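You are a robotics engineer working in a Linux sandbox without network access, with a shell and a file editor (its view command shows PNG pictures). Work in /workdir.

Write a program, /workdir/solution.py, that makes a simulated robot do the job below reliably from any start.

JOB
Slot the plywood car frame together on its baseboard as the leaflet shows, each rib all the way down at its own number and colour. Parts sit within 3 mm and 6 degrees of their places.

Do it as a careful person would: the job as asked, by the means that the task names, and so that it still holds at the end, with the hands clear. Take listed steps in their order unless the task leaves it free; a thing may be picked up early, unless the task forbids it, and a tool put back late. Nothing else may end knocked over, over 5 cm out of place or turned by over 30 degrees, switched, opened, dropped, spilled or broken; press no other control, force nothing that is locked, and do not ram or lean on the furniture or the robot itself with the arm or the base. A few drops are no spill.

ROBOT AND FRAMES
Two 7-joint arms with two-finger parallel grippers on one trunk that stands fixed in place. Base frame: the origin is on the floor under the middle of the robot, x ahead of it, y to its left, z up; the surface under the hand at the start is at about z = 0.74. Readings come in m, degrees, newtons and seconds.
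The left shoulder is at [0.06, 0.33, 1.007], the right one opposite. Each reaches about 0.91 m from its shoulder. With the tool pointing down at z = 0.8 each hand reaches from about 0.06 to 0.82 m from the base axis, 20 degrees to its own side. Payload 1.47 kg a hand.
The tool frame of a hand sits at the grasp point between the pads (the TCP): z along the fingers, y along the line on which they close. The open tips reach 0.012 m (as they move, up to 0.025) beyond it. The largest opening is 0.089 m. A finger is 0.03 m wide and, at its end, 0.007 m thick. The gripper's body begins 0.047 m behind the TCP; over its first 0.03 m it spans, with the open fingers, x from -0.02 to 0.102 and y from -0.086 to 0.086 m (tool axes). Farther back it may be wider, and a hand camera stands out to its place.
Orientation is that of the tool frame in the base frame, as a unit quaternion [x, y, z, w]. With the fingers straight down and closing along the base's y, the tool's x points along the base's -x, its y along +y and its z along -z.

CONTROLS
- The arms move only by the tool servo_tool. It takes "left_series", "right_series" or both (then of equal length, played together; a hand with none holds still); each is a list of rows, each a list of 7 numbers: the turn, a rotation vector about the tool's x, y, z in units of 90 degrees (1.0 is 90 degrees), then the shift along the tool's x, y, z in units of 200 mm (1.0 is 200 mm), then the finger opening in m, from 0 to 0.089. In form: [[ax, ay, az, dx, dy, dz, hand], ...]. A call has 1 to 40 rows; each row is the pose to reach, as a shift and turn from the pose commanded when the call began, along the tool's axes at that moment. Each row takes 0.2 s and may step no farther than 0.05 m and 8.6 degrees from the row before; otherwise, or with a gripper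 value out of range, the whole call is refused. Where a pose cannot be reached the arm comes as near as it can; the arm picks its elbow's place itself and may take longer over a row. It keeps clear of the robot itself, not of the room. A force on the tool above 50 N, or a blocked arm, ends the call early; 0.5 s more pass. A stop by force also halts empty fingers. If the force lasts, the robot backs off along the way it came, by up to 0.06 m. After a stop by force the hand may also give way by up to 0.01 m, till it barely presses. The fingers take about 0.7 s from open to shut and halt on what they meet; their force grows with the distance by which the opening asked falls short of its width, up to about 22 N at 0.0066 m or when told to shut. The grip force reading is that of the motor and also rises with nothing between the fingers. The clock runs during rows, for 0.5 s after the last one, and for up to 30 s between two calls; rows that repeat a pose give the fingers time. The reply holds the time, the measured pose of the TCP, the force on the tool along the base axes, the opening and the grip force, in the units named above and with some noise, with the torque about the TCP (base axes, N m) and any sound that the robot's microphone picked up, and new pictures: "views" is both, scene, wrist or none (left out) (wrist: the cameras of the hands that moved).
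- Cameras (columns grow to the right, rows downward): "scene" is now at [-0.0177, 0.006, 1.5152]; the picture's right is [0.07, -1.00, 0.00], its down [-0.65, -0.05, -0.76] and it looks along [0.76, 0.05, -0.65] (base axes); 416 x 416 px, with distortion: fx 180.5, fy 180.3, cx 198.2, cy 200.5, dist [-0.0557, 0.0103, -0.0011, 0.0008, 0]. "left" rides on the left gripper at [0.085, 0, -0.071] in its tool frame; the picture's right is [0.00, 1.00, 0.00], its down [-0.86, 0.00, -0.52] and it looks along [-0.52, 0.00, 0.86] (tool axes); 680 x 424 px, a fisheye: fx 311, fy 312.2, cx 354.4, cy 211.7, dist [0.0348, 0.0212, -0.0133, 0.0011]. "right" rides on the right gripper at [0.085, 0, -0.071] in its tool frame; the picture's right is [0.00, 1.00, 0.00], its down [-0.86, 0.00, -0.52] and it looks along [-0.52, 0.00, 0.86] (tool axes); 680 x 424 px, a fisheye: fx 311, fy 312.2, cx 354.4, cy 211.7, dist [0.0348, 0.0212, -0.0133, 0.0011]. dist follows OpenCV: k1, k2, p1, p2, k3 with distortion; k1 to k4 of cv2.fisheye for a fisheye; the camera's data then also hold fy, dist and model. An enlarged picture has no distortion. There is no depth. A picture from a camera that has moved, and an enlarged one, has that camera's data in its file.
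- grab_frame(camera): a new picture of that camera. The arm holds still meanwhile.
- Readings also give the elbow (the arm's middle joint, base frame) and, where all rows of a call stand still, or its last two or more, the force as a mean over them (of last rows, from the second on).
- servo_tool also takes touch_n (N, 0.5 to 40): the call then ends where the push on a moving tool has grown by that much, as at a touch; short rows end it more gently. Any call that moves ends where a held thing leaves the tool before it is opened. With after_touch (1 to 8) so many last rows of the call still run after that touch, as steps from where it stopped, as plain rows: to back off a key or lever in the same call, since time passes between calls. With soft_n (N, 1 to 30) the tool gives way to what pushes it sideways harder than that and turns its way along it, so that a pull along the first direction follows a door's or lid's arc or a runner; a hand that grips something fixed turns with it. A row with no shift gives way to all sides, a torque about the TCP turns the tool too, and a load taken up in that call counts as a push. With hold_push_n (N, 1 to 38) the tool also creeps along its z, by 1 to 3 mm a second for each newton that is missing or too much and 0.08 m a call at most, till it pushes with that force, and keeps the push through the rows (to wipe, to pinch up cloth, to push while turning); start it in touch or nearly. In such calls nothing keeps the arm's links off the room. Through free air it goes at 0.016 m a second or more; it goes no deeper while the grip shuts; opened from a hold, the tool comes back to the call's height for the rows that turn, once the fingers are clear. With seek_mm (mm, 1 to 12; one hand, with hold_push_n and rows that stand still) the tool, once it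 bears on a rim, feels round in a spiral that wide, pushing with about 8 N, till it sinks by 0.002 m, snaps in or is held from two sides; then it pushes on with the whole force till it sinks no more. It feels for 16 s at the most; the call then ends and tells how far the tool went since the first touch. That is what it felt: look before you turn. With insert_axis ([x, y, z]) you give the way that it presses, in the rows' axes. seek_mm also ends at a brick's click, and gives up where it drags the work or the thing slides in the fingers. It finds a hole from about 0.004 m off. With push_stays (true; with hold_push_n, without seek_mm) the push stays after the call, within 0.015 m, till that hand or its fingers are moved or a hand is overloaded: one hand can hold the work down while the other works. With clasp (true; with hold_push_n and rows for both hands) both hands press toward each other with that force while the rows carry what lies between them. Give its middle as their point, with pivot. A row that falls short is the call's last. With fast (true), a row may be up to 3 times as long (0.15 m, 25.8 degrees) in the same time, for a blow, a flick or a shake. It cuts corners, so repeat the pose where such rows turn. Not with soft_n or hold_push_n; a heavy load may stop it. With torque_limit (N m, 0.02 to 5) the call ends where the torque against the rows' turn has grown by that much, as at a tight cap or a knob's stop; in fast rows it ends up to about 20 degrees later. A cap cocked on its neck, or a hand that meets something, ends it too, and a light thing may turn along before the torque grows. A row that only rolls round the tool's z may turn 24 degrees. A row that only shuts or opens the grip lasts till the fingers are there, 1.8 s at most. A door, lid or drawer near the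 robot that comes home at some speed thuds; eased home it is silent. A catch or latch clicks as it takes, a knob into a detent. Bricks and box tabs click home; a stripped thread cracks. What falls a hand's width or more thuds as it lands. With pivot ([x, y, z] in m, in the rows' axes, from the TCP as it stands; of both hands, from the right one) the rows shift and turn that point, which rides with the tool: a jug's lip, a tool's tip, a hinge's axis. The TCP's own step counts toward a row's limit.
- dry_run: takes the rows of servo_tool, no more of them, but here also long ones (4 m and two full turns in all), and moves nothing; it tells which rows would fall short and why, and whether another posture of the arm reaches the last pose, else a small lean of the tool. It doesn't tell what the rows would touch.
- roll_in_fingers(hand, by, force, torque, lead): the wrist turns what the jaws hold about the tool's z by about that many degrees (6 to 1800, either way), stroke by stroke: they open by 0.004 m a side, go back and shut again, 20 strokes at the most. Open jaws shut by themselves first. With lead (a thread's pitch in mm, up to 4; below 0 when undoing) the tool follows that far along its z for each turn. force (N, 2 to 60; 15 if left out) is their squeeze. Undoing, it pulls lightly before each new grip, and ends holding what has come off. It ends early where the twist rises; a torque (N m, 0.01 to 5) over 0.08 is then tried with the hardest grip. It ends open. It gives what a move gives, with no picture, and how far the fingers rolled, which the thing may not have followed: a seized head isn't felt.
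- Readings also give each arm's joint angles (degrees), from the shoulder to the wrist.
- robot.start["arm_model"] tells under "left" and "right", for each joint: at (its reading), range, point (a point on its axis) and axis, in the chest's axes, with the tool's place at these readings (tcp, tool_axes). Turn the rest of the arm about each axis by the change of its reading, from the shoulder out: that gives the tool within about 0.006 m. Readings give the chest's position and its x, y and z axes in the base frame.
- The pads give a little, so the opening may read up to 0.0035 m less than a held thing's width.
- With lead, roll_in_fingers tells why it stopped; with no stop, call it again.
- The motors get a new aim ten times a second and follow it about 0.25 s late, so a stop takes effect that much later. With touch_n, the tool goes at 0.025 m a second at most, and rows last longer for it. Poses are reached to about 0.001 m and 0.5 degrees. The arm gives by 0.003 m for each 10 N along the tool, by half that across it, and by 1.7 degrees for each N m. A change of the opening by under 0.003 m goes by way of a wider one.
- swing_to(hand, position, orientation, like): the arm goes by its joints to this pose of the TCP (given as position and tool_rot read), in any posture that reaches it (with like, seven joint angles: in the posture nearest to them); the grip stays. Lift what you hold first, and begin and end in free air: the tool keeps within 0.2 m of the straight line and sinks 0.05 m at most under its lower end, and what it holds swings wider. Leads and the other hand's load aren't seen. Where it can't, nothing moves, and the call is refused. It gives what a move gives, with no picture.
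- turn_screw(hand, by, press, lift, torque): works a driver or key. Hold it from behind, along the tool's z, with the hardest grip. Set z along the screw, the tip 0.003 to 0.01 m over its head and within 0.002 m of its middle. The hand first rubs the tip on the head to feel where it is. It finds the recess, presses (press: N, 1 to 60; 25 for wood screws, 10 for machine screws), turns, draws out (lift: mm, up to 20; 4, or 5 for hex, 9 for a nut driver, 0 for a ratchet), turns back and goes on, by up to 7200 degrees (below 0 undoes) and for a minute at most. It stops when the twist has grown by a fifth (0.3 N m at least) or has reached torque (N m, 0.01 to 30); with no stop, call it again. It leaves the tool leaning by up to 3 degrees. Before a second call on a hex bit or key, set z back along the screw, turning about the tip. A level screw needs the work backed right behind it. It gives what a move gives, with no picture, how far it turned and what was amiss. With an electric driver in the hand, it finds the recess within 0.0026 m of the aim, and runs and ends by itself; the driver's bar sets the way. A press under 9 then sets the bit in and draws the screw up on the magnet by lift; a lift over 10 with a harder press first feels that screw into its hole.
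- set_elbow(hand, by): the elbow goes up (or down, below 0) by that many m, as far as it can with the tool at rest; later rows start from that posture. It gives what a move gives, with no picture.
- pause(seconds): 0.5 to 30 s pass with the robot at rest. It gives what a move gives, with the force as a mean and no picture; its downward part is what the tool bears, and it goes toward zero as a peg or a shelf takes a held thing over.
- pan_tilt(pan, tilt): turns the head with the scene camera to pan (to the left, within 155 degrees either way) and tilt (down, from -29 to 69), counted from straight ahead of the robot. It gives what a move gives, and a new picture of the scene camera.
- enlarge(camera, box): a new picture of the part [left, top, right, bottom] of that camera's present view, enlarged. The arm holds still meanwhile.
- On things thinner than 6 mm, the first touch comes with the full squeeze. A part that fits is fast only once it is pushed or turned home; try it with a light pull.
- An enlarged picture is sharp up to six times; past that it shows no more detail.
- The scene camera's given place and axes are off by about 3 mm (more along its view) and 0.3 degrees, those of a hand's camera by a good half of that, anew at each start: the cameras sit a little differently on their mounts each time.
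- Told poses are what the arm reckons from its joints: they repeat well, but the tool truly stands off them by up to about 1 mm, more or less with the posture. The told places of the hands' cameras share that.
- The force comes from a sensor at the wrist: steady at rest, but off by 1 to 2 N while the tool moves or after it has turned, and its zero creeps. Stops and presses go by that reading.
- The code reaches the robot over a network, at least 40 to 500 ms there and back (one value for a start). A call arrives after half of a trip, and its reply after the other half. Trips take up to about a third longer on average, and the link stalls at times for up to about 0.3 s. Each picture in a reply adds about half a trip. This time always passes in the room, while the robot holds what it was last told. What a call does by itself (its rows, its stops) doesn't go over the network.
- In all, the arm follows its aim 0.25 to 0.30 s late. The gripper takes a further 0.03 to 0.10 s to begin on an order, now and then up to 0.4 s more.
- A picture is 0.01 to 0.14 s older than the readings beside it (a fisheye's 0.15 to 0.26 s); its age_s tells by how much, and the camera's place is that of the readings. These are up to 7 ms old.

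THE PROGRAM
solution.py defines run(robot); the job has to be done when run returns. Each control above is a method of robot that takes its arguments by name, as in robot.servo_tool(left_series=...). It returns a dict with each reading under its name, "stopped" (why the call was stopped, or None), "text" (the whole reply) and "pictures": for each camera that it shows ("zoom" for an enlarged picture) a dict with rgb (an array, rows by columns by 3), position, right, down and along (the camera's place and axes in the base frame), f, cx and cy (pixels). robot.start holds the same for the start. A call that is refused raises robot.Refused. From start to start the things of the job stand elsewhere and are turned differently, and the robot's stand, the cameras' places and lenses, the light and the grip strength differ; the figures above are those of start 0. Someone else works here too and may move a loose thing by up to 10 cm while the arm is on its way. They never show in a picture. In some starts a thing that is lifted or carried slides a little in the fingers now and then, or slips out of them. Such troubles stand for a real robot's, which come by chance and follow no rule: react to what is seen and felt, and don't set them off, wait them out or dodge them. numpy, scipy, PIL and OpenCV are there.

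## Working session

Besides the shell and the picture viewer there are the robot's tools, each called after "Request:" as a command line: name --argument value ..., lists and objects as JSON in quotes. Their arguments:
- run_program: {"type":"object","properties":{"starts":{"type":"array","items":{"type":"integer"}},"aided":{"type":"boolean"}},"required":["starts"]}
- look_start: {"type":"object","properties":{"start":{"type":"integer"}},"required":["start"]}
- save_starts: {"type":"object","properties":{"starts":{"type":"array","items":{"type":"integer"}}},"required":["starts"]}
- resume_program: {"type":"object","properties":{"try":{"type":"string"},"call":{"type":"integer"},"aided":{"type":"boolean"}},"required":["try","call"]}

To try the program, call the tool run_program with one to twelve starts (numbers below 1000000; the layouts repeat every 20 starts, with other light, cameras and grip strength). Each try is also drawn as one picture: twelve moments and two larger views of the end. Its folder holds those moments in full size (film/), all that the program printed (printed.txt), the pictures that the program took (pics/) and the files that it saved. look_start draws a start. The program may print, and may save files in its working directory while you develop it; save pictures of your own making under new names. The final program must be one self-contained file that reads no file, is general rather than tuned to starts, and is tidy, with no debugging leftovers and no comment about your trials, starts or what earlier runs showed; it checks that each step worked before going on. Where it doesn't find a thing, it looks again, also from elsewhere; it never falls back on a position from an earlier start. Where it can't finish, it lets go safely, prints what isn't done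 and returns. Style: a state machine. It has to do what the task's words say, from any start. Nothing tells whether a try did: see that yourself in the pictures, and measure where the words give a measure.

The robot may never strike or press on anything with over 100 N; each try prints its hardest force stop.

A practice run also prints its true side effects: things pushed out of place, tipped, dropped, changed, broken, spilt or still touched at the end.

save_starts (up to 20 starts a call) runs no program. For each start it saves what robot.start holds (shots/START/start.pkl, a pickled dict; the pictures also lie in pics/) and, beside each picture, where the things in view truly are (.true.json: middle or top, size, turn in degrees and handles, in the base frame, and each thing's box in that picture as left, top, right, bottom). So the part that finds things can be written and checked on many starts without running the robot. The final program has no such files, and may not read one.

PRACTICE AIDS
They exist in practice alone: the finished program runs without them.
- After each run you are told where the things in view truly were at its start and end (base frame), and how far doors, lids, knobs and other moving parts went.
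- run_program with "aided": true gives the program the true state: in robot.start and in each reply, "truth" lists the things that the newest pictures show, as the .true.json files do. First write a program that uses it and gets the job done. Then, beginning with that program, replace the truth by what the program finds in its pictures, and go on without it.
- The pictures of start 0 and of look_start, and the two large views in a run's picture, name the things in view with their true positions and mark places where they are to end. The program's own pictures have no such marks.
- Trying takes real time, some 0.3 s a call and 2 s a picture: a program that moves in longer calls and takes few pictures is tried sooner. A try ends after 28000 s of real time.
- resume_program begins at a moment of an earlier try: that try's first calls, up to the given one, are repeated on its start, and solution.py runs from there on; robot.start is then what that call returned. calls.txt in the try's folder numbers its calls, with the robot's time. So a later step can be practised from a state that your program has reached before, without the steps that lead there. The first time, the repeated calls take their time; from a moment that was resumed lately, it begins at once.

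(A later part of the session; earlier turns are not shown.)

View /workdir/runs/002_start1/pics/000_scene.png

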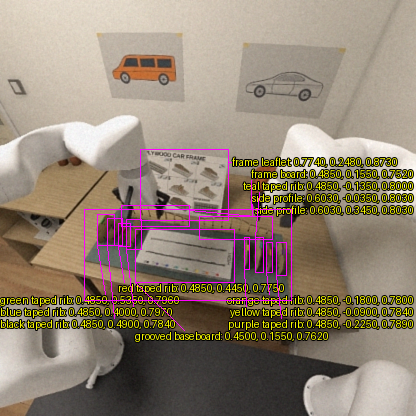

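```bash
cd /workdir && cat > tab.py <<'E'
import json,pickle
for s in range(20):
    T={}
    for c in ['scene','left','right']:
        d=json.load(open(f'shots/{s}/pics/000_{c}.true.json'))
        for e in d['things']:
            T[(e['name'],tuple(e['centre']))]=e
    st=pickle.load(open(f'shots/{s}/start.pkl','rb'))
    print('== start',s,st['left_position'],st['right_position'],st['head pan, tilt'],st['chest position'], st['pictures']['scene']['position'])
    for k,e in sorted(T.items(),key=lambda kv:(('rib' in kv[0][0]),kv[0][1][1])):
        print('   ',e['name'].ljust(20),e['centre'],e['size'],e['yaw'],e['tilt'],e['foot_top_z'],{a:b for a,b in e.items() if a not in('name','centre','size','yaw','tilt','foot_top_z','box')})
E
python3 tab.py; python3 -c "import cv2,scipy,numpy,PIL;print(cv2.__version__,scipy.__version__,numpy.__version__,PIL.__version__)"; python3 -c "import matplotlib"; python3 -c "import mujoco"; python3 -c "import torch"; python3 -c "import sklearn"
```

```text
== start 0 [0.4314, 0.167, 1.0057] [0.4342, -0.1594, 1.0098] [4.1, 40.7] [0.0001, -0.0001, 1.007] [-0.0177  0.006   1.5152]
    side profile         [0.753, -0.085, 0.803] [0.33, 0.006, 0.101] -90.0 0 [0.752, 0.853] {}
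    grooved baseboard    [0.6, 0.105, 0.762] [0.38, 0.176, 0.02] -90.0 0 [0.752, 0.772] {}
    frame board          [0.635, 0.105, 0.752] [0.82, 0.3, 0.024] -90.0 0 [0.74, 0.764] {}
    side profile         [0.753, 0.295, 0.803] [0.33, 0.006, 0.101] -90.0 0 [0.752, 0.853] {}
    purple taped rib     [0.635, -0.275, 0.789] [0.132, 0.006, 0.075] 0.0 0 [0.752, 0.827] {}
    orange taped rib     [0.635, -0.23, 0.78] [0.124, 0.006, 0.057] 0.0 0 [0.752, 0.809] {}
    teal taped rib       [0.635, -0.185, 0.8] [0.134, 0.006, 0.096] 0.0 0 [0.752, 0.848] {}
    yellow taped rib     [0.635, -0.14, 0.784] [0.13, 0.006, 0.065] 0.0 0 [0.752, 0.817] {}
    blue taped rib       [0.635, 0.35, 0.797] [0.136, 0.006, 0.09] 0.0 0 [0.752, 0.842] {}
    red taped rib        [0.635, 0.395, 0.775] [0.108, 0.006, 0.047] 0.0 0 [0.752, 0.799] {}
    black taped rib      [0.635, 0.44, 0.784] [0.116, 0.006, 0.064] 0.0 0 [0.752, 0.816] {}
    green taped rib      [0.635, 0.485, 0.796] [0.132, 0.006, 0.089] 0.0 0 [0.752, 0.841] {}
== start 1 [0.3833, 0.2597, 1.0572] [0.4432, -0.1328, 1.0476] [10.7, 42.7] [0.0001, -0.0003, 1.0069] [-0.0204  0.0155  1.5123]
    side profile         [0.603, -0.035, 0.803] [0.33, 0.006, 0.101] -90.0 0 [0.752, 0.853] {}
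    grooved baseboard    [0.45, 0.155, 0.762] [0.38, 0.176, 0.02] -90.0 0 [0.752, 0.772] {}
    frame board          [0.485, 0.155, 0.752] [0.82, 0.3, 0.024] -90.0 0 [0.74, 0.764] {}
    frame leaflet        [0.774, 0.248, 0.873] [0.42, 0.193, 0.265] -91.0 0 [0.74, 1.005] {}
    side profile         [0.603, 0.345, 0.803] [0.33, 0.006, 0.101] -90.0 0 [0.752, 0.853] {}
    purple taped rib     [0.485, -0.225, 0.789] [0.132, 0.006, 0.075] 0.0 0 [0.752, 0.827] {}
    orange taped rib     [0.485, -0.18, 0.78] [0.124, 0.006, 0.057] 0.0 0 [0.752, 0.809] {}
    teal taped rib       [0.485, -0.135, 0.8] [0.134, 0.006, 0.096] 0.0 0 [0.752, 0.848] {}
    yellow taped rib     [0.485, -0.09, 0.784] [0.13, 0.006, 0.065] 0.0 0 [0.752, 0.817] {}
    blue taped rib       [0.485, 0.4, 0.797] [0.136, 0.006, 0.09] 0.0 0 [0.752, 0.842] {}
    red taped rib        [0.485, 0.445, 0.775] [0.108, 0.006, 0.047] 0.0 0 [0.752, 0.799] {}
    black taped rib      [0.485, 0.49, 0.784] [0.116, 0.006, 0.064] 0.0 0 [0.752, 0.816] {}
    green taped rib      [0.485, 0.535, 0.796] [0.132, 0.006, 0.089] 0.0 0 [0.752, 0.841] {}
== start 2 [0.4643, 0.2794, 1.0107] [0.4553, -0.0822, 1.0241] [11.7, 48.3] [0.0, 0.0001, 1.0068] [-0.0251  0.0159  1.5044]
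    side profile         [0.703, -0.035, 0.803] [0.33, 0.006, 0.101] -90.0 0 [0.752, 0.853] {}
    grooved baseboard    [0.55, 0.155, 0.762] [0.38, 0.176, 0.02] -90.0 0 [0.752, 0.772] {}
    frame board          [0.585, 0.155, 0.752] [0.82, 0.3, 0.024] -90.0 0 [0.74, 0.764] {}
    side profile         [0.703, 0.345, 0.803] [0.33, 0.006, 0.101] -90.0 0 [0.752, 0.853] {}
    purple taped rib     [0.585, -0.225, 0.789] [0.132, 0.006, 0.075] 0.0 0 [0.752, 0.827] {}
    orange taped rib     [0.585, -0.18, 0.78] [0.124, 0.006, 0.057] 0.0 0 [0.752, 0.809] {}
    teal taped rib       [0.585, -0.135, 0.8] [0.134, 0.006, 0.096] 0.0 0 [0.752, 0.848] {}
    yellow taped rib     [0.585, -0.09, 0.784] [0.13, 0.006, 0.065] 0.0 0 [0.752, 0.817] {}
    blue taped rib       [0.585, 0.4, 0.797] [0.136, 0.006, 0.09] 0.0 0 [0.752, 0.842] {}
    red taped rib        [0.585, 0.445, 0.775] [0.108, 0.006, 0.047] 0.0 0 [0.752, 0.799] {}
    black taped rib      [0.585, 0.49, 0.784] [0.116, 0.006, 0.064] 0.0 0 [0.752, 0.816] {}
    green taped rib      [0.585, 0.535, 0.796] [0.132, 0.006, 0.089] 0.0 0 [0.752, 0.841] {}
== start 3 [0.4307, 0.1694, 1.0353] [0.4807, -0.2932, 1.0258] [-2.3, 40.9] [-0.0, 0.0001, 1.0069] [-0.0177 -0.0034  1.5151]
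    side profile         [0.703, -0.185, 0.803] [0.33, 0.006, 0.101] -90.0 0 [0.752, 0.853] {}
    grooved baseboard    [0.55, 0.005, 0.762] [0.38, 0.176, 0.02] -90.0 0 [0.752, 0.772] {}
    frame board          [0.585, 0.005, 0.752] [0.82, 0.3, 0.024] -90.0 0 [0.74, 0.764] {}
    side profile         [0.703, 0.195, 0.803] [0.33, 0.006, 0.101] -90.0 0 [0.752, 0.853] {}
    purple taped rib     [0.585, -0.375, 0.789] [0.132, 0.006, 0.075] 0.0 0 [0.752, 0.827] {}
    orange taped rib     [0.585, -0.33, 0.78] [0.124, 0.006, 0.057] 0.0 0 [0.752, 0.809] {}
    teal taped rib       [0.585, -0.285, 0.8] [0.134, 0.006, 0.096] 0.0 0 [0.752, 0.848] {}
    yellow taped rib     [0.585, -0.24, 0.784] [0.13, 0.006, 0.065] 0.0 0 [0.752, 0.817] {}
    blue taped rib       [0.585, 0.25, 0.797] [0.136, 0.006, 0.09] 0.0 0 [0.752, 0.842] {}
    red taped rib        [0.585, 0.295, 0.775] [0.108, 0.006, 0.047] 0.0 0 [0.752, 0.799] {}
    black taped rib      [0.585, 0.34, 0.784] [0.116, 0.006, 0.064] 0.0 0 [0.752, 0.816] {}
    green taped rib      [0.585, 0.385, 0.796] [0.132, 0.006, 0.089] 0.0 0 [0.752, 0.841] {}
== start 4 [0.4148, 0.2069, 1.0695] [0.381, -0.0891, 1.0947] [11.8, 48.7] [0.0001, 0.0002, 1.0068] [-0.0255  0.0159  1.5038]
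    side profile         [0.753, -0.035, 0.803] [0.33, 0.006, 0.101] -90.0 0 [0.752, 0.853] {}
    grooved baseboard    [0.6, 0.155, 0.762] [0.38, 0.176, 0.02] -90.0 0 [0.752, 0.772] {}
    frame board          [0.635, 0.155, 0.752] [0.82, 0.3, 0.024] -90.0 0 [0.74, 0.764] {}
    side profile         [0.753, 0.345, 0.803] [0.33, 0.006, 0.101] -90.0 0 [0.752, 0.853] {}
    purple taped rib     [0.635, -0.225, 0.789] [0.132, 0.006, 0.075] 0.0 0 [0.752, 0.827] {}
    orange taped rib     [0.635, -0.18, 0.78] [0.124, 0.006, 0.057] 0.0 0 [0.752, 0.809] {}
    teal taped rib       [0.635, -0.135, 0.8] [0.134, 0.006, 0.096] 0.0 0 [0.752, 0.848] {}
    yellow taped rib     [0.635, -0.09, 0.784] [0.13, 0.006, 0.065] 0.0 0 [0.752, 0.817] {}
    blue taped rib       [0.635, 0.4, 0.797] [0.136, 0.006, 0.09] 0.0 0 [0.752, 0.842] {}
    red taped rib        [0.635, 0.445, 0.775] [0.108, 0.006, 0.047] 0.0 0 [0.752, 0.799] {}
    black taped rib      [0.635, 0.49, 0.784] [0.116, 0.006, 0.064] 0.0 0 [0.752, 0.816] {}
    green taped rib      [0.635, 0.535, 0.796] [0.132, 0.006, 0.089] 0.0 0 [0.752, 0.841] {}
== start 5 [0.4464, 0.6726, 1.0226] [0.4372, -0.1501, 0.9989] [4.8, 39.4] [0.0001, 0.0001, 1.007] [-0.0169  0.0071  1.5172]
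    side profile         [0.753, -0.135, 0.803] [0.33, 0.006, 0.101] -90.0 0 [0.752, 0.853] {}
    grooved baseboard    [0.6, 0.055, 0.762] [0.38, 0.176, 0.02] -90.0 0 [0.752, 0.772] {}
    frame board          [0.635, 0.055, 0.752] [0.82, 0.3, 0.024] -90.0 0 [0.74, 0.764] {}
    side profile         [0.753, 0.245, 0.803] [0.33, 0.006, 0.101] -90.0 0 [0.752, 0.853] {}
    purple taped rib     [0.635, -0.325, 0.789] [0.132, 0.006, 0.075] 0.0 0 [0.752, 0.827] {}
    orange taped rib     [0.635, -0.28, 0.78] [0.124, 0.006, 0.057] 0.0 0 [0.752, 0.809] {}
    teal taped rib       [0.635, -0.235, 0.8] [0.134, 0.006, 0.096] 0.0 0 [0.752, 0.848] {}
    yellow taped rib     [0.635, -0.19, 0.784] [0.13, 0.006, 0.065] 0.0 0 [0.752, 0.817] {}
    blue taped rib       [0.635, 0.3, 0.797] [0.136, 0.006, 0.09] 0.0 0 [0.752, 0.842] {}
    red taped rib        [0.635, 0.345, 0.775] [0.108, 0.006, 0.047] 0.0 0 [0.752, 0.799] {}
    black taped rib      [0.635, 0.39, 0.784] [0.116, 0.006, 0.064] 0.0 0 [0.752, 0.816] {}
    green taped rib      [0.635, 0.435, 0.796] [0.132, 0.006, 0.089] 0.0 0 [0.752, 0.841] {}
== start 6 [0.4379, 0.1507, 1.0016] [0.417, -0.2666, 1.0818] [-1.7, 48.7] [0.0001, 0.0, 1.0071] [-0.0239 -0.0024  1.5038]
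    side profile         [0.703, -0.185, 0.803] [0.33, 0.006, 0.101] -90.0 0 [0.752, 0.853] {}
    grooved baseboard    [0.55, 0.005, 0.762] [0.38, 0.176, 0.02] -90.0 0 [0.752, 0.772] {}
    frame board          [0.585, 0.005, 0.752] [0.82, 0.3, 0.024] -90.0 0 [0.74, 0.764] {}
    side profile         [0.703, 0.195, 0.803] [0.33, 0.006, 0.101] -90.0 0 [0.752, 0.853] {}
    purple taped rib     [0.585, -0.375, 0.789] [0.132, 0.006, 0.075] 0.0 0 [0.752, 0.827] {}
    orange taped rib     [0.585, -0.33, 0.78] [0.124, 0.006, 0.057] 0.0 0 [0.752, 0.809] {}
    teal taped rib       [0.585, -0.285, 0.8] [0.134, 0.006, 0.096] 0.0 0 [0.752, 0.848] {}
    yellow taped rib     [0.585, -0.24, 0.784] [0.13, 0.006, 0.065] 0.0 0 [0.752, 0.817] {}
    blue taped rib       [0.585, 0.25, 0.797] [0.136, 0.006, 0.09] 0.0 0 [0.752, 0.842] {}
    red taped rib        [0.585, 0.295, 0.775] [0.108, 0.006, 0.047] 0.0 0 [0.752, 0.799] {}
    black taped rib      [0.585, 0.34, 0.784] [0.116, 0.006, 0.064] 0.0 0 [0.752, 0.816] {}
    green taped rib      [0.585, 0.385, 0.796] [0.132, 0.006, 0.089] 0.0 0 [0.752, 0.841] {}
== start 7 [0.5535, 0.3326, 1.0351] [0.4279, -0.1761, 1.0108] [8.3, 52.1] [-0.0, -0.0002, 1.007] [-0.0278  0.0107  1.4994]
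    side profile         [0.753, -0.085, 0.803] [0.33, 0.006, 0.101] -90.0 0 [0.752, 0.853] {}
    grooved baseboard    [0.6, 0.105, 0.762] [0.38, 0.176, 0.02] -90.0 0 [0.752, 0.772] {}
    frame board          [0.635, 0.105, 0.752] [0.82, 0.3, 0.024] -90.0 0 [0.74, 0.764] {}
    side profile         [0.753, 0.295, 0.803] [0.33, 0.006, 0.101] -90.0 0 [0.752, 0.853] {}
    purple taped rib     [0.635, -0.275, 0.789] [0.132, 0.006, 0.075] 0.0 0 [0.752, 0.827] {}
    orange taped rib     [0.635, -0.23, 0.78] [0.124, 0.006, 0.057] 0.0 0 [0.752, 0.809] {}
    teal taped rib       [0.635, -0.185, 0.8] [0.134, 0.006, 0.096] 0.0 0 [0.752, 0.848] {}
    yellow taped rib     [0.635, -0.14, 0.784] [0.13, 0.006, 0.065] 0.0 0 [0.752, 0.817] {}
    blue taped rib       [0.635, 0.35, 0.797] [0.136, 0.006, 0.09] 0.0 0 [0.752, 0.842] {}
    red taped rib        [0.635, 0.395, 0.775] [0.108, 0.006, 0.047] 0.0 0 [0.752, 0.799] {}
    black taped rib      [0.635, 0.44, 0.784] [0.116, 0.006, 0.064] 0.0 0 [0.752, 0.816] {}
    green taped rib      [0.635, 0.485, 0.796] [0.132, 0.006, 0.089] 0.0 0 [0.752, 0.841] {}
== start 8 [0.4905, 0.2105, 0.9947] [0.4032, -0.228, 1.103] [3.6, 44.0] [-0.0, 0.0002, 1.0069] [-0.02    0.0051  1.5105]
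    side profile         [0.603, -0.135, 0.803] [0.33, 0.006, 0.101] -90.0 0 [0.752, 0.853] {}
    grooved baseboard    [0.45, 0.055, 0.762] [0.38, 0.176, 0.02] -90.0 0 [0.752, 0.772] {}
    frame board          [0.485, 0.055, 0.752] [0.82, 0.3, 0.024] -90.0 0 [0.74, 0.764] {}
    frame leaflet        [0.834, 0.09, 0.873] [0.42, 0.193, 0.265] -94.0 0 [0.74, 1.005] {}
    side profile         [0.603, 0.245, 0.803] [0.33, 0.006, 0.101] -90.0 0 [0.752, 0.853] {}
    purple taped rib     [0.485, -0.325, 0.789] [0.132, 0.006, 0.075] 0.0 0 [0.752, 0.827] {}
    orange taped rib     [0.485, -0.28, 0.78] [0.124, 0.006, 0.057] 0.0 0 [0.752, 0.809] {}
    teal taped rib       [0.485, -0.235, 0.8] [0.134, 0.006, 0.096] 0.0 0 [0.752, 0.848] {}
    yellow taped rib     [0.485, -0.19, 0.784] [0.13, 0.006, 0.065] 0.0 0 [0.752, 0.817] {}
    blue taped rib       [0.485, 0.3, 0.797] [0.136, 0.006, 0.09] 0.0 0 [0.752, 0.842] {}
    red taped rib        [0.485, 0.345, 0.775] [0.108, 0.006, 0.047] 0.0 0 [0.752, 0.799] {}
    black taped rib      [0.485, 0.39, 0.784] [0.116, 0.006, 0.064] 0.0 0 [0.752, 0.816] {}
    green taped rib      [0.485, 0.435, 0.796] [0.132, 0.006, 0.089] 0.0 0 [0.752, 0.841] {}
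== start 9 [0.4164, 0.2021, 1.0806] [0.431, -0.1684, 1.0407] [1.2, 52.4] [-0.0001, -0.0002, 1.0068] [-0.0273  0.0015  1.499 ]
    side profile         [0.653, -0.135, 0.803] [0.33, 0.006, 0.101] -90.0 0 [0.752, 0.853] {}
    grooved baseboard    [0.5, 0.055, 0.762] [0.38, 0.176, 0.02] -90.0 0 [0.752, 0.772] {}
    frame board          [0.535, 0.055, 0.752] [0.82, 0.3, 0.024] -90.0 0 [0.74, 0.764] {}
    side profile         [0.653, 0.245, 0.803] [0.33, 0.006, 0.101] -90.0 0 [0.752, 0.853] {}
    purple taped rib     [0.535, -0.325, 0.789] [0.132, 0.006, 0.075] 0.0 0 [0.752, 0.827] {}
    orange taped rib     [0.535, -0.28, 0.78] [0.124, 0.006, 0.057] 0.0 0 [0.752, 0.809] {}
    teal taped rib       [0.535, -0.235, 0.8] [0.134, 0.006, 0.096] 0.0 0 [0.752, 0.848] {}
    yellow taped rib     [0.535, -0.19, 0.784] [0.13, 0.006, 0.065] 0.0 0 [0.752, 0.817] {}
    blue taped rib       [0.535, 0.3, 0.797] [0.136, 0.006, 0.09] 0.0 0 [0.752, 0.842] {}
    red taped rib        [0.535, 0.345, 0.775] [0.108, 0.006, 0.047] 0.0 0 [0.752, 0.799] {}
    black taped rib      [0.535, 0.39, 0.784] [0.116, 0.006, 0.064] 0.0 0 [0.752, 0.816] {}
    green taped rib      [0.535, 0.435, 0.796] [0.132, 0.006, 0.089] 0.0 0 [0.752, 0.841] {}
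== start 10 [0.4421, 0.1369, 1.0503] [0.3878, -0.2528, 1.089] [-3.5, 37.4] [-0.0001, -0.0, 1.007] [-0.0155 -0.0053  1.5202]
    side profile         [0.703, -0.235, 0.803] [0.33, 0.006, 0.101] -90.0 0 [0.752, 0.853] {}
    grooved baseboard    [0.55, -0.045, 0.762] [0.38, 0.176, 0.02] -90.0 0 [0.752, 0.772] {}
    frame board          [0.585, -0.045, 0.752] [0.82, 0.3, 0.024] -90.0 0 [0.74, 0.764] {}
    side profile         [0.703, 0.145, 0.803] [0.33, 0.006, 0.101] -90.0 0 [0.752, 0.853] {}
    purple taped rib     [0.585, -0.425, 0.789] [0.132, 0.006, 0.075] 0.0 0 [0.752, 0.827] {}
    orange taped rib     [0.585, -0.38, 0.78] [0.124, 0.006, 0.057] 0.0 0 [0.752, 0.809] {}
    teal taped rib       [0.585, -0.335, 0.8] [0.134, 0.006, 0.096] 0.0 0 [0.752, 0.848] {}
    yellow taped rib     [0.585, -0.29, 0.784] [0.13, 0.006, 0.065] 0.0 0 [0.752, 0.817] {}
    blue taped rib       [0.585, 0.2, 0.797] [0.136, 0.006, 0.09] 0.0 0 [0.752, 0.842] {}
    red taped rib        [0.585, 0.245, 0.775] [0.108, 0.006, 0.047] 0.0 0 [0.752, 0.799] {}
    black taped rib      [0.585, 0.29, 0.784] [0.116, 0.006, 0.064] 0.0 0 [0.752, 0.816] {}
    green taped rib      [0.585, 0.335, 0.796] [0.132, 0.006, 0.089] 0.0 0 [0.752, 0.841] {}
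== start 11 [0.4364, 0.1533, 1.0088] [0.4824, -0.2135, 0.9982] [-0.6, 56.8] [-0.0, -0.0, 1.0069] [-3.1800e-02 -7.0000e-04  1.4934e+00]
    side profile         [0.703, -0.185, 0.803] [0.33, 0.006, 0.101] -90.0 0 [0.752, 0.853] {}
    grooved baseboard    [0.55, 0.005, 0.762] [0.38, 0.176, 0.02] -90.0 0 [0.752, 0.772] {}
    frame board          [0.585, 0.005, 0.752] [0.82, 0.3, 0.024] -90.0 0 [0.74, 0.764] {}
    side profile         [0.703, 0.195, 0.803] [0.33, 0.006, 0.101] -90.0 0 [0.752, 0.853] {}
    purple taped rib     [0.585, -0.375, 0.789] [0.132, 0.006, 0.075] 0.0 0 [0.752, 0.827] {}
    orange taped rib     [0.585, -0.33, 0.78] [0.124, 0.006, 0.057] 0.0 0 [0.752, 0.809] {}
    teal taped rib       [0.585, -0.285, 0.8] [0.134, 0.006, 0.096] 0.0 0 [0.752, 0.848] {}
    yellow taped rib     [0.585, -0.24, 0.784] [0.13, 0.006, 0.065] 0.0 0 [0.752, 0.817] {}
    blue taped rib       [0.585, 0.25, 0.797] [0.136, 0.006, 0.09] 0.0 0 [0.752, 0.842] {}
    red taped rib        [0.585, 0.295, 0.775] [0.108, 0.006, 0.047] 0.0 0 [0.752, 0.799] {}
    black taped rib      [0.585, 0.34, 0.784] [0.116, 0.006, 0.064] 0.0 0 [0.752, 0.816] {}
    green taped rib      [0.585, 0.385, 0.796] [0.132, 0.006, 0.089] 0.0 0 [0.752, 0.841] {}
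== start 12 [0.4504, 0.1072, 1.0509] [0.4451, -0.2863, 1.0258] [-4.7, 40.6] [-0.0, -0.0, 1.0069] [-0.0177 -0.007   1.5154]
    side profile         [0.753, -0.185, 0.803] [0.33, 0.006, 0.101] -90.0 0 [0.752, 0.853] {}
    grooved baseboard    [0.6, 0.005, 0.762] [0.38, 0.176, 0.02] -90.0 0 [0.752, 0.772] {}
    frame board          [0.635, 0.005, 0.752] [0.82, 0.3, 0.024] -90.0 0 [0.74, 0.764] {}
    side profile         [0.753, 0.195, 0.803] [0.33, 0.006, 0.101] -90.0 0 [0.752, 0.853] {}
    purple taped rib     [0.635, -0.375, 0.789] [0.132, 0.006, 0.075] 0.0 0 [0.752, 0.827] {}
    orange taped rib     [0.635, -0.33, 0.78] [0.124, 0.006, 0.057] 0.0 0 [0.752, 0.809] {}
    teal taped rib       [0.635, -0.285, 0.8] [0.134, 0.006, 0.096] 0.0 0 [0.752, 0.848] {}
    yellow taped rib     [0.635, -0.24, 0.784] [0.13, 0.006, 0.065] 0.0 0 [0.752, 0.817] {}
    blue taped rib       [0.635, 0.25, 0.797] [0.136, 0.006, 0.09] 0.0 0 [0.752, 0.842] {}
    red taped rib        [0.635, 0.295, 0.775] [0.108, 0.006, 0.047] 0.0 0 [0.752, 0.799] {}
    black taped rib      [0.635, 0.34, 0.784] [0.116, 0.006, 0.064] 0.0 0 [0.752, 0.816] {}
    green taped rib      [0.635, 0.385, 0.796] [0.132, 0.006, 0.089] 0.0 0 [0.752, 0.841] {}
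== start 13 [0.3119, 0.6413, 1.0219] [0.3723, -0.1204, 1.0754] [9.7, 58.3] [-0.0, -0.0001, 1.0072] [-0.0344  0.0116  1.4916]
    side profile         [0.703, -0.035, 0.803] [0.33, 0.006, 0.101] -90.0 0 [0.752, 0.853] {}
    side profile         [0.703, 0.345, 0.803] [0.33, 0.006, 0.101] -90.0 0 [0.752, 0.853] {}
    purple taped rib     [0.585, -0.225, 0.789] [0.132, 0.006, 0.075] 0.0 0 [0.752, 0.827] {}
    orange taped rib     [0.585, -0.18, 0.78] [0.124, 0.006, 0.057] 0.0 0 [0.752, 0.809] {}
    teal taped rib       [0.585, -0.135, 0.8] [0.134, 0.006, 0.096] 0.0 0 [0.752, 0.848] {}
    yellow taped rib     [0.585, -0.09, 0.784] [0.13, 0.006, 0.065] 0.0 0 [0.752, 0.817] {}
    blue taped rib       [0.585, 0.4, 0.797] [0.136, 0.006, 0.09] 0.0 0 [0.752, 0.842] {}
    red taped rib        [0.585, 0.445, 0.775] [0.108, 0.006, 0.047] 0.0 0 [0.752, 0.799] {}
    black taped rib      [0.585, 0.49, 0.784] [0.116, 0.006, 0.064] 0.0 0 [0.752, 0.816] {}
    green taped rib      [0.585, 0.535, 0.796] [0.132, 0.006, 0.089] 0.0 0 [0.752, 0.841] {}
== start 14 [0.4627, 0.2258, 1.006] [0.4178, -0.1996, 1.0762] [4.9, 55.7] [-0.0, 0.0001, 1.007] [-0.0309  0.006   1.4948]
    side profile         [0.703, -0.135, 0.803] [0.33, 0.006, 0.101] -90.0 0 [0.752, 0.853] {}
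    grooved baseboard    [0.55, 0.055, 0.762] [0.38, 0.176, 0.02] -90.0 0 [0.752, 0.772] {}
    frame board          [0.585, 0.055, 0.752] [0.82, 0.3, 0.024] -90.0 0 [0.74, 0.764] {}
    side profile         [0.703, 0.245, 0.803] [0.33, 0.006, 0.101] -90.0 0 [0.752, 0.853] {}
    purple taped rib     [0.585, -0.325, 0.789] [0.132, 0.006, 0.075] 0.0 0 [0.752, 0.827] {}
    orange taped rib     [0.585, -0.28, 0.78] [0.124, 0.006, 0.057] 0.0 0 [0.752, 0.809] {}
    teal taped rib       [0.585, -0.235, 0.8] [0.134, 0.006, 0.096] 0.0 0 [0.752, 0.848] {}
    yellow taped rib     [0.585, -0.19, 0.784] [0.13, 0.006, 0.065] 0.0 0 [0.752, 0.817] {}
    blue taped rib       [0.585, 0.3, 0.797] [0.136, 0.006, 0.09] 0.0 0 [0.752, 0.842] {}
    red taped rib        [0.585, 0.345, 0.775] [0.108, 0.006, 0.047] 0.0 0 [0.752, 0.799] {}
    black taped rib      [0.585, 0.39, 0.784] [0.116, 0.006, 0.064] 0.0 0 [0.752, 0.816] {}
    green taped rib      [0.585, 0.435, 0.796] [0.132, 0.006, 0.089] 0.0 0 [0.752, 0.841] {}
== start 15 [0.4338, 0.1617, 1.0214] [0.4272, -0.1778, 1.0661] [7.5, 55.1] [-0.0001, -0.0001, 1.007] [-0.0307  0.0094  1.4954]
    side profile         [0.653, -0.135, 0.803] [0.33, 0.006, 0.101] -90.0 0 [0.752, 0.853] {}
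    grooved baseboard    [0.5, 0.055, 0.762] [0.38, 0.176, 0.02] -90.0 0 [0.752, 0.772] {}
    frame board          [0.535, 0.055, 0.752] [0.82, 0.3, 0.024] -90.0 0 [0.74, 0.764] {}
    side profile         [0.653, 0.245, 0.803] [0.33, 0.006, 0.101] -90.0 0 [0.752, 0.853] {}
    purple taped rib     [0.535, -0.325, 0.789] [0.132, 0.006, 0.075] 0.0 0 [0.752, 0.827] {}
    orange taped rib     [0.535, -0.28, 0.78] [0.124, 0.006, 0.057] 0.0 0 [0.752, 0.809] {}
    teal taped rib       [0.535, -0.235, 0.8] [0.134, 0.006, 0.096] 0.0 0 [0.752, 0.848] {}
    yellow taped rib     [0.535, -0.19, 0.784] [0.13, 0.006, 0.065] 0.0 0 [0.752, 0.817] {}
    blue taped rib       [0.535, 0.3, 0.797] [0.136, 0.006, 0.09] 0.0 0 [0.752, 0.842] {}
    red taped rib        [0.535, 0.345, 0.775] [0.108, 0.006, 0.047] 0.0 0 [0.752, 0.799] {}
    black taped rib      [0.535, 0.39, 0.784] [0.116, 0.006, 0.064] 0.0 0 [0.752, 0.816] {}
    green taped rib      [0.535, 0.435, 0.796] [0.132, 0.006, 0.089] 0.0 0 [0.752, 0.841] {}
== start 16 [0.4282, 0.175, 1.0224] [0.4314, -0.2802, 1.0636] [3.1, 43.1] [0.0001, -0.0001, 1.007] [-0.0193  0.0044  1.5117]
    side profile         [0.703, -0.185, 0.803] [0.33, 0.006, 0.101] -90.0 0 [0.752, 0.853] {}
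    grooved baseboard    [0.55, 0.005, 0.762] [0.38, 0.176, 0.02] -90.0 0 [0.752, 0.772] {}
    frame board          [0.585, 0.005, 0.752] [0.82, 0.3, 0.024] -90.0 0 [0.74, 0.764] {}
    side profile         [0.703, 0.195, 0.803] [0.33, 0.006, 0.101] -90.0 0 [0.752, 0.853] {}
    purple taped rib     [0.585, -0.375, 0.789] [0.132, 0.006, 0.075] 0.0 0 [0.752, 0.827] {}
    orange taped rib     [0.585, -0.33, 0.78] [0.124, 0.006, 0.057] 0.0 0 [0.752, 0.809] {}
    teal taped rib       [0.585, -0.285, 0.8] [0.134, 0.006, 0.096] 0.0 0 [0.752, 0.848] {}
    yellow taped rib     [0.585, -0.24, 0.784] [0.13, 0.006, 0.065] 0.0 0 [0.752, 0.817] {}
    blue taped rib       [0.585, 0.25, 0.797] [0.136, 0.006, 0.09] 0.0 0 [0.752, 0.842] {}
    red taped rib        [0.585, 0.295, 0.775] [0.108, 0.006, 0.047] 0.0 0 [0.752, 0.799] {}
    black taped rib      [0.585, 0.34, 0.784] [0.116, 0.006, 0.064] 0.0 0 [0.752, 0.816] {}
    green taped rib      [0.585, 0.385, 0.796] [0.132, 0.006, 0.089] 0.0 0 [0.752, 0.841] {}
== start 17 [0.4624, 0.3522, 1.0241] [0.3869, -0.0598, 1.0974] [12.1, 49.6] [0.0, 0.0, 1.007] [-0.0263  0.0162  1.5027]
    side profile         [0.653, -0.035, 0.803] [0.33, 0.006, 0.101] -90.0 0 [0.752, 0.853] {}
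    grooved baseboard    [0.5, 0.155, 0.762] [0.38, 0.176, 0.02] -90.0 0 [0.752, 0.772] {}
    frame board          [0.535, 0.155, 0.752] [0.82, 0.3, 0.024] -90.0 0 [0.74, 0.764] {}
    side profile         [0.653, 0.345, 0.803] [0.33, 0.006, 0.101] -90.0 0 [0.752, 0.853] {}
    purple taped rib     [0.535, -0.225, 0.789] [0.132, 0.006, 0.075] 0.0 0 [0.752, 0.827] {}
    orange taped rib     [0.535, -0.18, 0.78] [0.124, 0.006, 0.057] 0.0 0 [0.752, 0.809] {}
    teal taped rib       [0.535, -0.135, 0.8] [0.134, 0.006, 0.096] 0.0 0 [0.752, 0.848] {}
    yellow taped rib     [0.535, -0.09, 0.784] [0.13, 0.006, 0.065] 0.0 0 [0.752, 0.817] {}
    blue taped rib       [0.535, 0.4, 0.797] [0.136, 0.006, 0.09] 0.0 0 [0.752, 0.842] {}
    red taped rib        [0.535, 0.445, 0.775] [0.108, 0.006, 0.047] 0.0 0 [0.752, 0.799] {}
    black taped rib      [0.535, 0.49, 0.784] [0.116, 0.006, 0.064] 0.0 0 [0.752, 0.816] {}
    green taped rib      [0.535, 0.535, 0.796] [0.132, 0.006, 0.089] 0.0 0 [0.752, 0.841] {}
== start 18 [0.415, 0.2067, 1.0654] [0.3751, -0.1128, 1.0674] [10.7, 49.6] [0.0, 0.0001, 1.0068] [-0.026   0.0144  1.5026]
    side profile         [0.653, -0.085, 0.803] [0.33, 0.006, 0.101] -90.0 0 [0.752, 0.853] {}
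    grooved baseboard    [0.5, 0.105, 0.762] [0.38, 0.176, 0.02] -90.0 0 [0.752, 0.772] {}
    frame board          [0.535, 0.105, 0.752] [0.82, 0.3, 0.024] -90.0 0 [0.74, 0.764] {}
    side profile         [0.653, 0.295, 0.803] [0.33, 0.006, 0.101] -90.0 0 [0.752, 0.853] {}
    purple taped rib     [0.535, -0.275, 0.789] [0.132, 0.006, 0.075] 0.0 0 [0.752, 0.827] {}
    orange taped rib     [0.535, -0.23, 0.78] [0.124, 0.006, 0.057] 0.0 0 [0.752, 0.809] {}
    teal taped rib       [0.535, -0.185, 0.8] [0.134, 0.006, 0.096] 0.0 0 [0.752, 0.848] {}
    yellow taped rib     [0.535, -0.14, 0.784] [0.13, 0.006, 0.065] 0.0 0 [0.752, 0.817] {}
    blue taped rib       [0.535, 0.35, 0.797] [0.136, 0.006, 0.09] 0.0 0 [0.752, 0.842] {}
    red taped rib        [0.535, 0.395, 0.775] [0.108, 0.006, 0.047] 0.0 0 [0.752, 0.799] {}
    black taped rib      [0.535, 0.44, 0.784] [0.116, 0.006, 0.064] 0.0 0 [0.752, 0.816] {}
    green taped rib      [0.535, 0.485, 0.796] [0.132, 0.006, 0.089] 0.0 0 [0.752, 0.841] {}
== start 19 [0.3738, 0.1169, 1.076] [0.4031, -0.2272, 1.042] [10.0, 37.0] [0.0002, -0.0001, 1.0071] [-0.0164  0.015   1.5208]
    side profile         [0.703, -0.135, 0.803] [0.33, 0.006, 0.101] -90.0 0 [0.752, 0.853] {}
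    grooved baseboard    [0.55, 0.055, 0.762] [0.38, 0.176, 0.02] -90.0 0 [0.752, 0.772] {}
    frame board          [0.585, 0.055, 0.752] [0.82, 0.3, 0.024] -90.0 0 [0.74, 0.764] {}
    side profile         [0.703, 0.245, 0.803] [0.33, 0.006, 0.101] -90.0 0 [0.752, 0.853] {}
    purple taped rib     [0.585, -0.325, 0.789] [0.132, 0.006, 0.075] 0.0 0 [0.752, 0.827] {}
    orange taped rib     [0.585, -0.28, 0.78] [0.124, 0.006, 0.057] 0.0 0 [0.752, 0.809] {}
    teal taped rib       [0.585, -0.235, 0.8] [0.134, 0.006, 0.096] 0.0 0 [0.752, 0.848] {}
    yellow taped rib     [0.585, -0.19, 0.784] [0.13, 0.006, 0.065] 0.0 0 [0.752, 0.817] {}
    blue taped rib       [0.585, 0.3, 0.797] [0.136, 0.006, 0.09] 0.0 0 [0.752, 0.842] {}
    red taped rib        [0.585, 0.345, 0.775] [0.108, 0.006, 0.047] 0.0 0 [0.752, 0.799] {}
    black taped rib      [0.585, 0.39, 0.784] [0.116, 0.006, 0.064] 0.0 0 [0.752, 0.816] {}
    green taped rib      [0.585, 0.435, 0.796] [0.132, 0.006, 0.089] 0.0 0 [0.752, 0.841] {}
4.12.0 1.16.1 2.3.5 12.3.0Traceback (most recent call last):
  File "<string>", line 1, in <module>
    import matplotlib
ModuleNotFoundError: No module named 'matplotlib'
Traceback (most recent call last):
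  File "<string>", line 1, in <module>
    import torch
ModuleNotFoundError: No module named 'torch'
Traceback (most recent call last):
  File "<string>", line 1, in <module>
    import sklearn
ModuleNotFoundError: No module named 'sklearn'
```

```bash
cd /workdir && cat > solution.py <<'E'
import numpy as np, cv2
from scipy.spatial.transform import Rotation as R
def save(n,p):
    cv2.imwrite(n+'.png',p['rgb'][...,::-1])
    print(n,{k:(v if k!='rgb' else v.shape) for k,v in p.items()})
def run(robot):
    r=robot.swing_to(hand='left',position=[0.30,0.55,1.05],orientation=[0,1,0,0])
    print(r['text'])
    r=robot.swing_to(hand='right',position=[0.30,-0.45,1.05],orientation=[0,1,0,0])
    print(r['text'])
    r=robot.pan_tilt(pan=15,tilt=45)
    print(r['text'])
    save('a_scene',r['pictures']['scene'])
    for i,b in enumerate([[140,120,250,230],[155,130,195,170],[195,130,235,170],[130,180,290,300],[80,170,160,260],[250,190,330,290]]):
        r=robot.enlarge(camera='scene',box=b)
        print(r['text'])
        save(f'a_zoom{i}',r['pictures']['zoom'])
E
```

```text
(no output)
```

Request:
run_program --starts '[1]' --aided true

```text
start 1: the program ran to its end; ended at 10 s after 9 calls; force stops 0; side effects: none; picture: runs/003_start1/film.png
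truly, at the start (base frame, m): side profile middle [0.603, 0.345, 0.803], turned -90.0 degrees; side profile middle [0.603, -0.035, 0.803], turned -90.0 degrees; red taped rib middle [0.485, 0.445, 0.775], turned 0.0 degrees; orange taped rib middle [0.485, -0.18, 0.78], turned 0.0 degrees; yellow taped rib middle [0.485, -0.09, 0.784], turned 0.0 degrees; green taped rib middle [0.485, 0.535, 0.796], turned 0.0 degrees; teal taped rib middle [0.485, -0.135, 0.8], turned 0.0 degrees; blue taped rib middle [0.485, 0.4, 0.797], turned 0.0 degrees; purple taped rib middle [0.485, -0.225, 0.789], turned 0.0 degrees; black taped rib middle [0.485, 0.49, 0.784], turned 0.0 degrees; grooved baseboard middle [0.45, 0.155, 0.762], turned -90.0 degrees; frame board middle [0.485, 0.155, 0.752], turned -90.0 degrees; frame leaflet middle [0.774, 0.248, 0.873], turned -91.0 degrees
truly, at the end (base frame, m): side profile middle [0.603, 0.345, 0.803], turned -90.0 degrees; side profile middle [0.603, -0.035, 0.803], turned -90.0 degrees; red taped rib middle [0.485, 0.445, 0.775], turned 0.0 degrees; orange taped rib middle [0.485, -0.18, 0.78], turned 0.0 degrees; yellow taped rib middle [0.485, -0.09, 0.784], turned 0.0 degrees; green taped rib middle [0.485, 0.535, 0.796], turned 0.0 degrees; teal taped rib middle [0.485, -0.135, 0.8], turned 0.0 degrees; blue taped rib middle [0.485, 0.4, 0.797], turned 0.0 degrees; purple taped rib middle [0.485, -0.225, 0.789], turned 0.0 degrees; black taped rib middle [0.485, 0.49, 0.784], turned 0.0 degrees; grooved baseboard middle [0.45, 0.155, 0.762], turned -90.0 degrees
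-7.5, 78.4, -149.3]
right_elbow: [0.0592, -0.3702, 1.3022]
chest position: [0.0001, -0.0003, 1.0069]
chest axes: [[1.0, 0.0, 0.0], [0.0, 1.0, 0.0], [0.0, 0.0, 1.0]]
head pan, tilt: [15.0, 45.0]
hardest press of base, trunk or arm so far: 32 N
stops so far: 1
a_scene {'position': array([-0.0235,  0.0212,  1.509 ]), 'right': array([ 0.2595, -0.9657,  0.    ]), 'down': array([-0.6828, -0.1835, -0.7071]), 'along': array([ 0.6829,  0.1835, -0.7071]), 'f': 208.6, 'cx': 198.2, 'cy': 200.5, 'fy': 208.4, 'dist': array([-0.0557,  0.0103, -0.0011,  0.0008,  0.    ]), 'model': 'radial', 'age_s': 0.045, 'rgb': (416, 416, 3)}
3.74 times; it has an f, cx and cy of its own
a_zoom0 {'position': array([-0.0235,  0.0212,  1.509 ]), 'right': array([ 0.2596, -0.9657,  0.    ]), 'down': array([-0.6829, -0.1835, -0.7071]), 'along': array([ 0.6829,  0.1835, -0.7071]), 'f': 779.6, 'cx': 220.3, 'cy': 304.7, 'age_s': 0.038, 'rgb': (416, 416, 3)}
10.25 times; it has an f, cx and cy of its own
a_zoom1 {'position': array([-0.0235,  0.0212,  1.509 ]), 'right': array([ 0.2596, -0.9657,  0.    ]), 'down': array([-0.6829, -0.1835, -0.7071]), 'along': array([ 0.6829,  0.1835, -0.7071]), 'f': 2139.1, 'cx': 447.7, 'cy': 729.1, 'age_s': 0.028, 'rgb': (416, 416, 3)}
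10.28 times; it has an f, cx and cy of its own
a_zoom2 {'position': array([-0.0235,  0.0212,  1.509 ]), 'right': array([ 0.2596, -0.9657,  0.    ]), 'down': array([-0.6829, -0.1835, -0.7071]), 'along': array([ 0.6829,  0.1835, -0.7071]), 'f': 2143.9, 'cx': 34.5, 'cy': 729.7, 'age_s': 0.04, 'rgb': (416, 416, 3)}
2.54 times; it has an f, cx and cy of its own
a_zoom3 {'position': array([-0.0235,  0.0212,  1.509 ]), 'right': array([ 0.2596, -0.9657,  0.    ]), 'down': array([-0.6829, -0.1835, -0.7071]), 'along': array([ 0.6829,  0.1835, -0.7071]), 'f': 530.6, 'cx': 177.0, 'cy': 104.5, 'age_s': 0.043, 'rgb': (416, 416, 3)}
4.52 times; it has an f, cx and cy of its own
a_zoom4 {'position': array([-0.0235,  0.0212,  1.509 ]), 'right': array([ 0.2596, -0.9657,  0.    ]), 'down': array([-0.6829, -0.1835, -0.7071]), 'along': array([ 0.6829,  0.1835, -0.7071]), 'f': 942.5, 'cx': 567.9, 'cy': 139.9, 'age_s': 0.033, 'rgb': (416, 416, 3)}
4.03 times; it has an f, cx and cy of its own
a_zoom5 {'position': array([-0.0235,  0.0212,  1.509 ]), 'right': array([ 0.2596, -0.9657,  0.    ]), 'down': array([-0.6829, -0.1835, -0.7071]), 'along': array([ 0.6829,  0.1835, -0.7071]), 'f': 840.9, 'cx': -170.6, 'cy': 42.9, 'age_s': 0.035, 'rgb': (416, 416, 3)}
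```

```bash
cd /workdir && ls -R runs/003_start1; cat runs/003_start1/calls.txt; head -80 runs/003_start1/printed.txt | cut -c1-300
```

```text
runs/003_start1:
a_scene.png
a_zoom0.png
a_zoom1.png
a_zoom2.png
a_zoom3.png
a_zoom4.png
a_zoom5.png
calls.txt
film
film.png
pics
printed.txt
solution.py

runs/003_start1/film:
00_0s.png
01_0s.png
02_5s.png
03_5s.png
04_5s.png
05_5s.png
06_9s.png
07_9s.png
08_9s.png
09_9s.png
10_10s.png
11_10s.png

runs/003_start1/pics:
000_left.json
000_left.png
000_right.json
000_right.png
000_scene.json
000_scene.png
004_scene.json
004_scene.png
005_zoom.json
005_zoom.png
006_zoom.json
006_zoom.png
007_zoom.json
007_zoom.png
008_zoom.json
008_zoom.png
009_zoom.json
009_zoom.png
010_zoom.json
010_zoom.png
1 5.5 s swing_to
2 7.4 s swing_to
3 8.6 s pan_tilt
4 8.8 s enlarge
5 8.9 s enlarge
6 9.1 s enlarge
7 9.3 s enlarge
8 9.5 s enlarge
9 9.7 s enlarge
clock: 5.5
left_position: [0.3003, 0.5503, 1.0499]
left_tool_rot: [-0.001, 1.0, 0.0, 0.0]
left_wrist_force: [0.1, -0.1, 0.0]
left_torque: [0.01, 0.01, 0.0]
left_grip_width: 0.0888
left_grasp_force: 0.0
left_joint angles: [-133.7, -71.2, 47.6, 125.8, 47.8, 109.2, 85.7]
left_elbow: [0.272, 0.165, 1.135]
right_position: [0.4433, -0.1327, 1.0477]
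right_tool_rot: [0.0, 1.0, 0.0, 0.0]
right_wrist_force: [-0.1, 0.3, 0.1]
right_torque: [-0.05, -0.01, 0.0]
right_grip_width: 0.0888
right_grasp_force: 0.1
right_joint angles: [55.5, -10.5, -25.8, 113.8, -4.7, 75.8, -148.7]
right_elbow: [0.0749, -0.3491, 1.304]
chest position: [0.0001, -0.0003, 1.0069]
chest axes: [[1.0, 0.0, 0.0], [0.0, 1.0, 0.0], [0.0, 0.0, 1.0]]
head pan, tilt: [10.7, 42.7]
clock: 7.4
left_position: [0.3008, 0.5496, 1.0509]
left_tool_rot: [0.0, 1.0, 0.0, 0.0]
left_wrist_force: [0.0, -0.1, 0.0]
left_torque: [0.01, 0.0, 0.0]
left_grip_width: 0.0888
left_grasp_force: 0.1
left_joint angles: [-133.6, -71.1, 47.6, 125.7, 47.8, 109.3, 85.8]
left_elbow: [0.2709, 0.1639, 1.1349]
right_position: [0.4352, -0.1655, 1.0632]
right_tool_rot: [0.004, 1.0, -0.005, 0.005]
right_wrist_force: [-0.1, -0.1, -0.1]
right_torque: [0.02, -0.02, 0.0]
right_grip_width: 0.0888
right_grasp_force: 0.0
right_joint angles: [53.6, -15.5, -25.7, 115.5, -7.5, 78.4, -149.3]
right_elbow: [0.0592, -0.3702, 1.3022]
the right forearm leant on something, up to 62 N
chest position: [0.0001, -0.0003, 1.0069]
chest axes: [[1.0, 0.0, 0.0], [0.0, 1.0, 0.0], [0.0, 0.0, 1.0]]
head pan, tilt: [10.7, 42.7]
hardest press of base, trunk or arm so far: 32 N
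stops so far: 1
stopped (right hand): the arm was blocked (forearm on something outside); the commanded pose is now the measured one
clock: 8.6
left_position: [0.3008, 0.5497, 1.0509]
left_tool_rot: [0.0, 1.0, 0.0, 0.0]
left_wrist_force: [0.1, 0.0, 0.0]
left_torque: [0.0, 0.02, 0.0]
left_grip_width: 0.0888
left_grasp_force: 0.1
left_joint angles: [-133.6, -71.1, 47.6, 125.7, 47.8, 109.3, 85.8]
left_elbow: [0.2709, 0.1639, 1.1349]
right_position: [0.4353, -0.1654, 1.0631]
right_tool_rot: [0.004, 1.0, -0.004, 0.004]
right_wrist_force: [-0.1, 0.1, -0.1]
right_torque: [-0.02, -0.02, 0.0]
right_grip_width: 0.0888
right_grasp_force: 0.0
right_joint angles: [53.6, -15.5, -25.7, 115.5, -7.5, 78.4, -149.3]
right_elbow: [0.0592, -0.3702, 1.3022]
chest position: [0.0001, -0.0003, 1.0069]
chest axes: [[1.0, 0.0, 0.0], [0.0, 1.0, 0.0], [0.0, 0.0, 1.0]]
head pan, tilt: [15.0, 45.0]
hardest press of base, trunk or arm so far: 32 N
stops so far: 1
a_scene {'position': array([-0.0235,  0.0212,  1.509 ]), 'right': array([ 0.2595, -0.9657,  0.    ]), 'down': array([-0.6828, -0.1835, -0.7071]), 'along': array([ 0.6829,  0.1835, -0.7071]), 'f': 208.6, 'cx': 198.2, 'cy': 200.5, 'fy': 208.4, 'dist': array([-0.0557,  0.0103, -0.0011,  0.0008,  0.    
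3.74 times; it has an f, cx and cy of its own
a_zoom0 {'position': array([-0.0235,  0.0212,  1.509 ]), 'right': array([ 0.2596, -0.9657,  0.    ]), 'down': array([-0.6829, -0.1835, -0.7071]), 'along': array([ 0.6829,  0.1835, -0.7071]), 'f': 779.6, 'cx': 220.3, 'cy': 304.7, 'age_s': 0.038, 'rgb': (416, 416, 3)}
10.25 times; it has an f, cx and cy of its own
a_zoom1 {'position': array([-0.0235,  0.0212,  1.509 ]), 'right': array([ 0.2596, -0.9657,  0.    ]), 'down': array([-0.6829, -0.1835, -0.7071]), 'along': array([ 0.6829,  0.1835, -0.7071]), 'f': 2139.1, 'cx': 447.7, 'cy': 729.1, 'age_s': 0.028, 'rgb': (416, 416, 3)}
10.28 times; it has an f, cx and cy of its own
a_zoom2 {'position': array([-0.0235,  0.0212,  1.509 ]), 'right': array([ 0.2596, -0.9657,  0.    ]), 'down': array([-0.6829, -0.1835, -0.7071]), 'along': array([ 0.6829,  0.1835, -0.7071]), 'f': 2143.9, 'cx': 34.5, 'cy': 729.7, 'age_s': 0.04, 'rgb': (416, 416, 3)}
2.54 times; it has an f, cx and cy of its own
a_zoom3 {'position': array([-0.0235,  0.0212,  1.509 ]), 'right': array([ 0.2596, -0.9657,  0.    ]), 'down': array([-0.6829, -0.1835, -0.7071]), 'along': array([ 0.6829,  0.1835, -0.7071]), 'f': 530.6, 'cx': 177.0, 'cy': 104.5, 'age_s': 0.043, 'rgb': (416, 416, 3)}
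4.52 times; it has an f, cx and cy of its own
a_zoom4 {'position': array([-0.0235,  0.0212,  1.509 ]), 'right': array([ 0.2596, -0.9657,  0.    ]), 'down': array([-0.6829, -0.1835, -0.7071]), 'along': array([ 0.6829,  0.1835, -0.7071]), 'f': 942.5, 'cx': 567.9, 'cy': 139.9, 'age_s': 0.033, 'rgb': (416, 416, 3)}
4.03 times; it has an f, cx and cy of its own
a_zoom5 {'position': array([-0.0235,  0.0212,  1.509 ]), 'right': array([ 0.2596, -0.9657,  0.    ]), 'down': array([-0.6829, -0.1835, -0.7071]), 'along': array([ 0.6829,  0.1835, -0.7071]), 'f': 840.9, 'cx': -170.6, 'cy': 42.9, 'age_s': 0.035, 'rgb': (416, 416, 3)}
```

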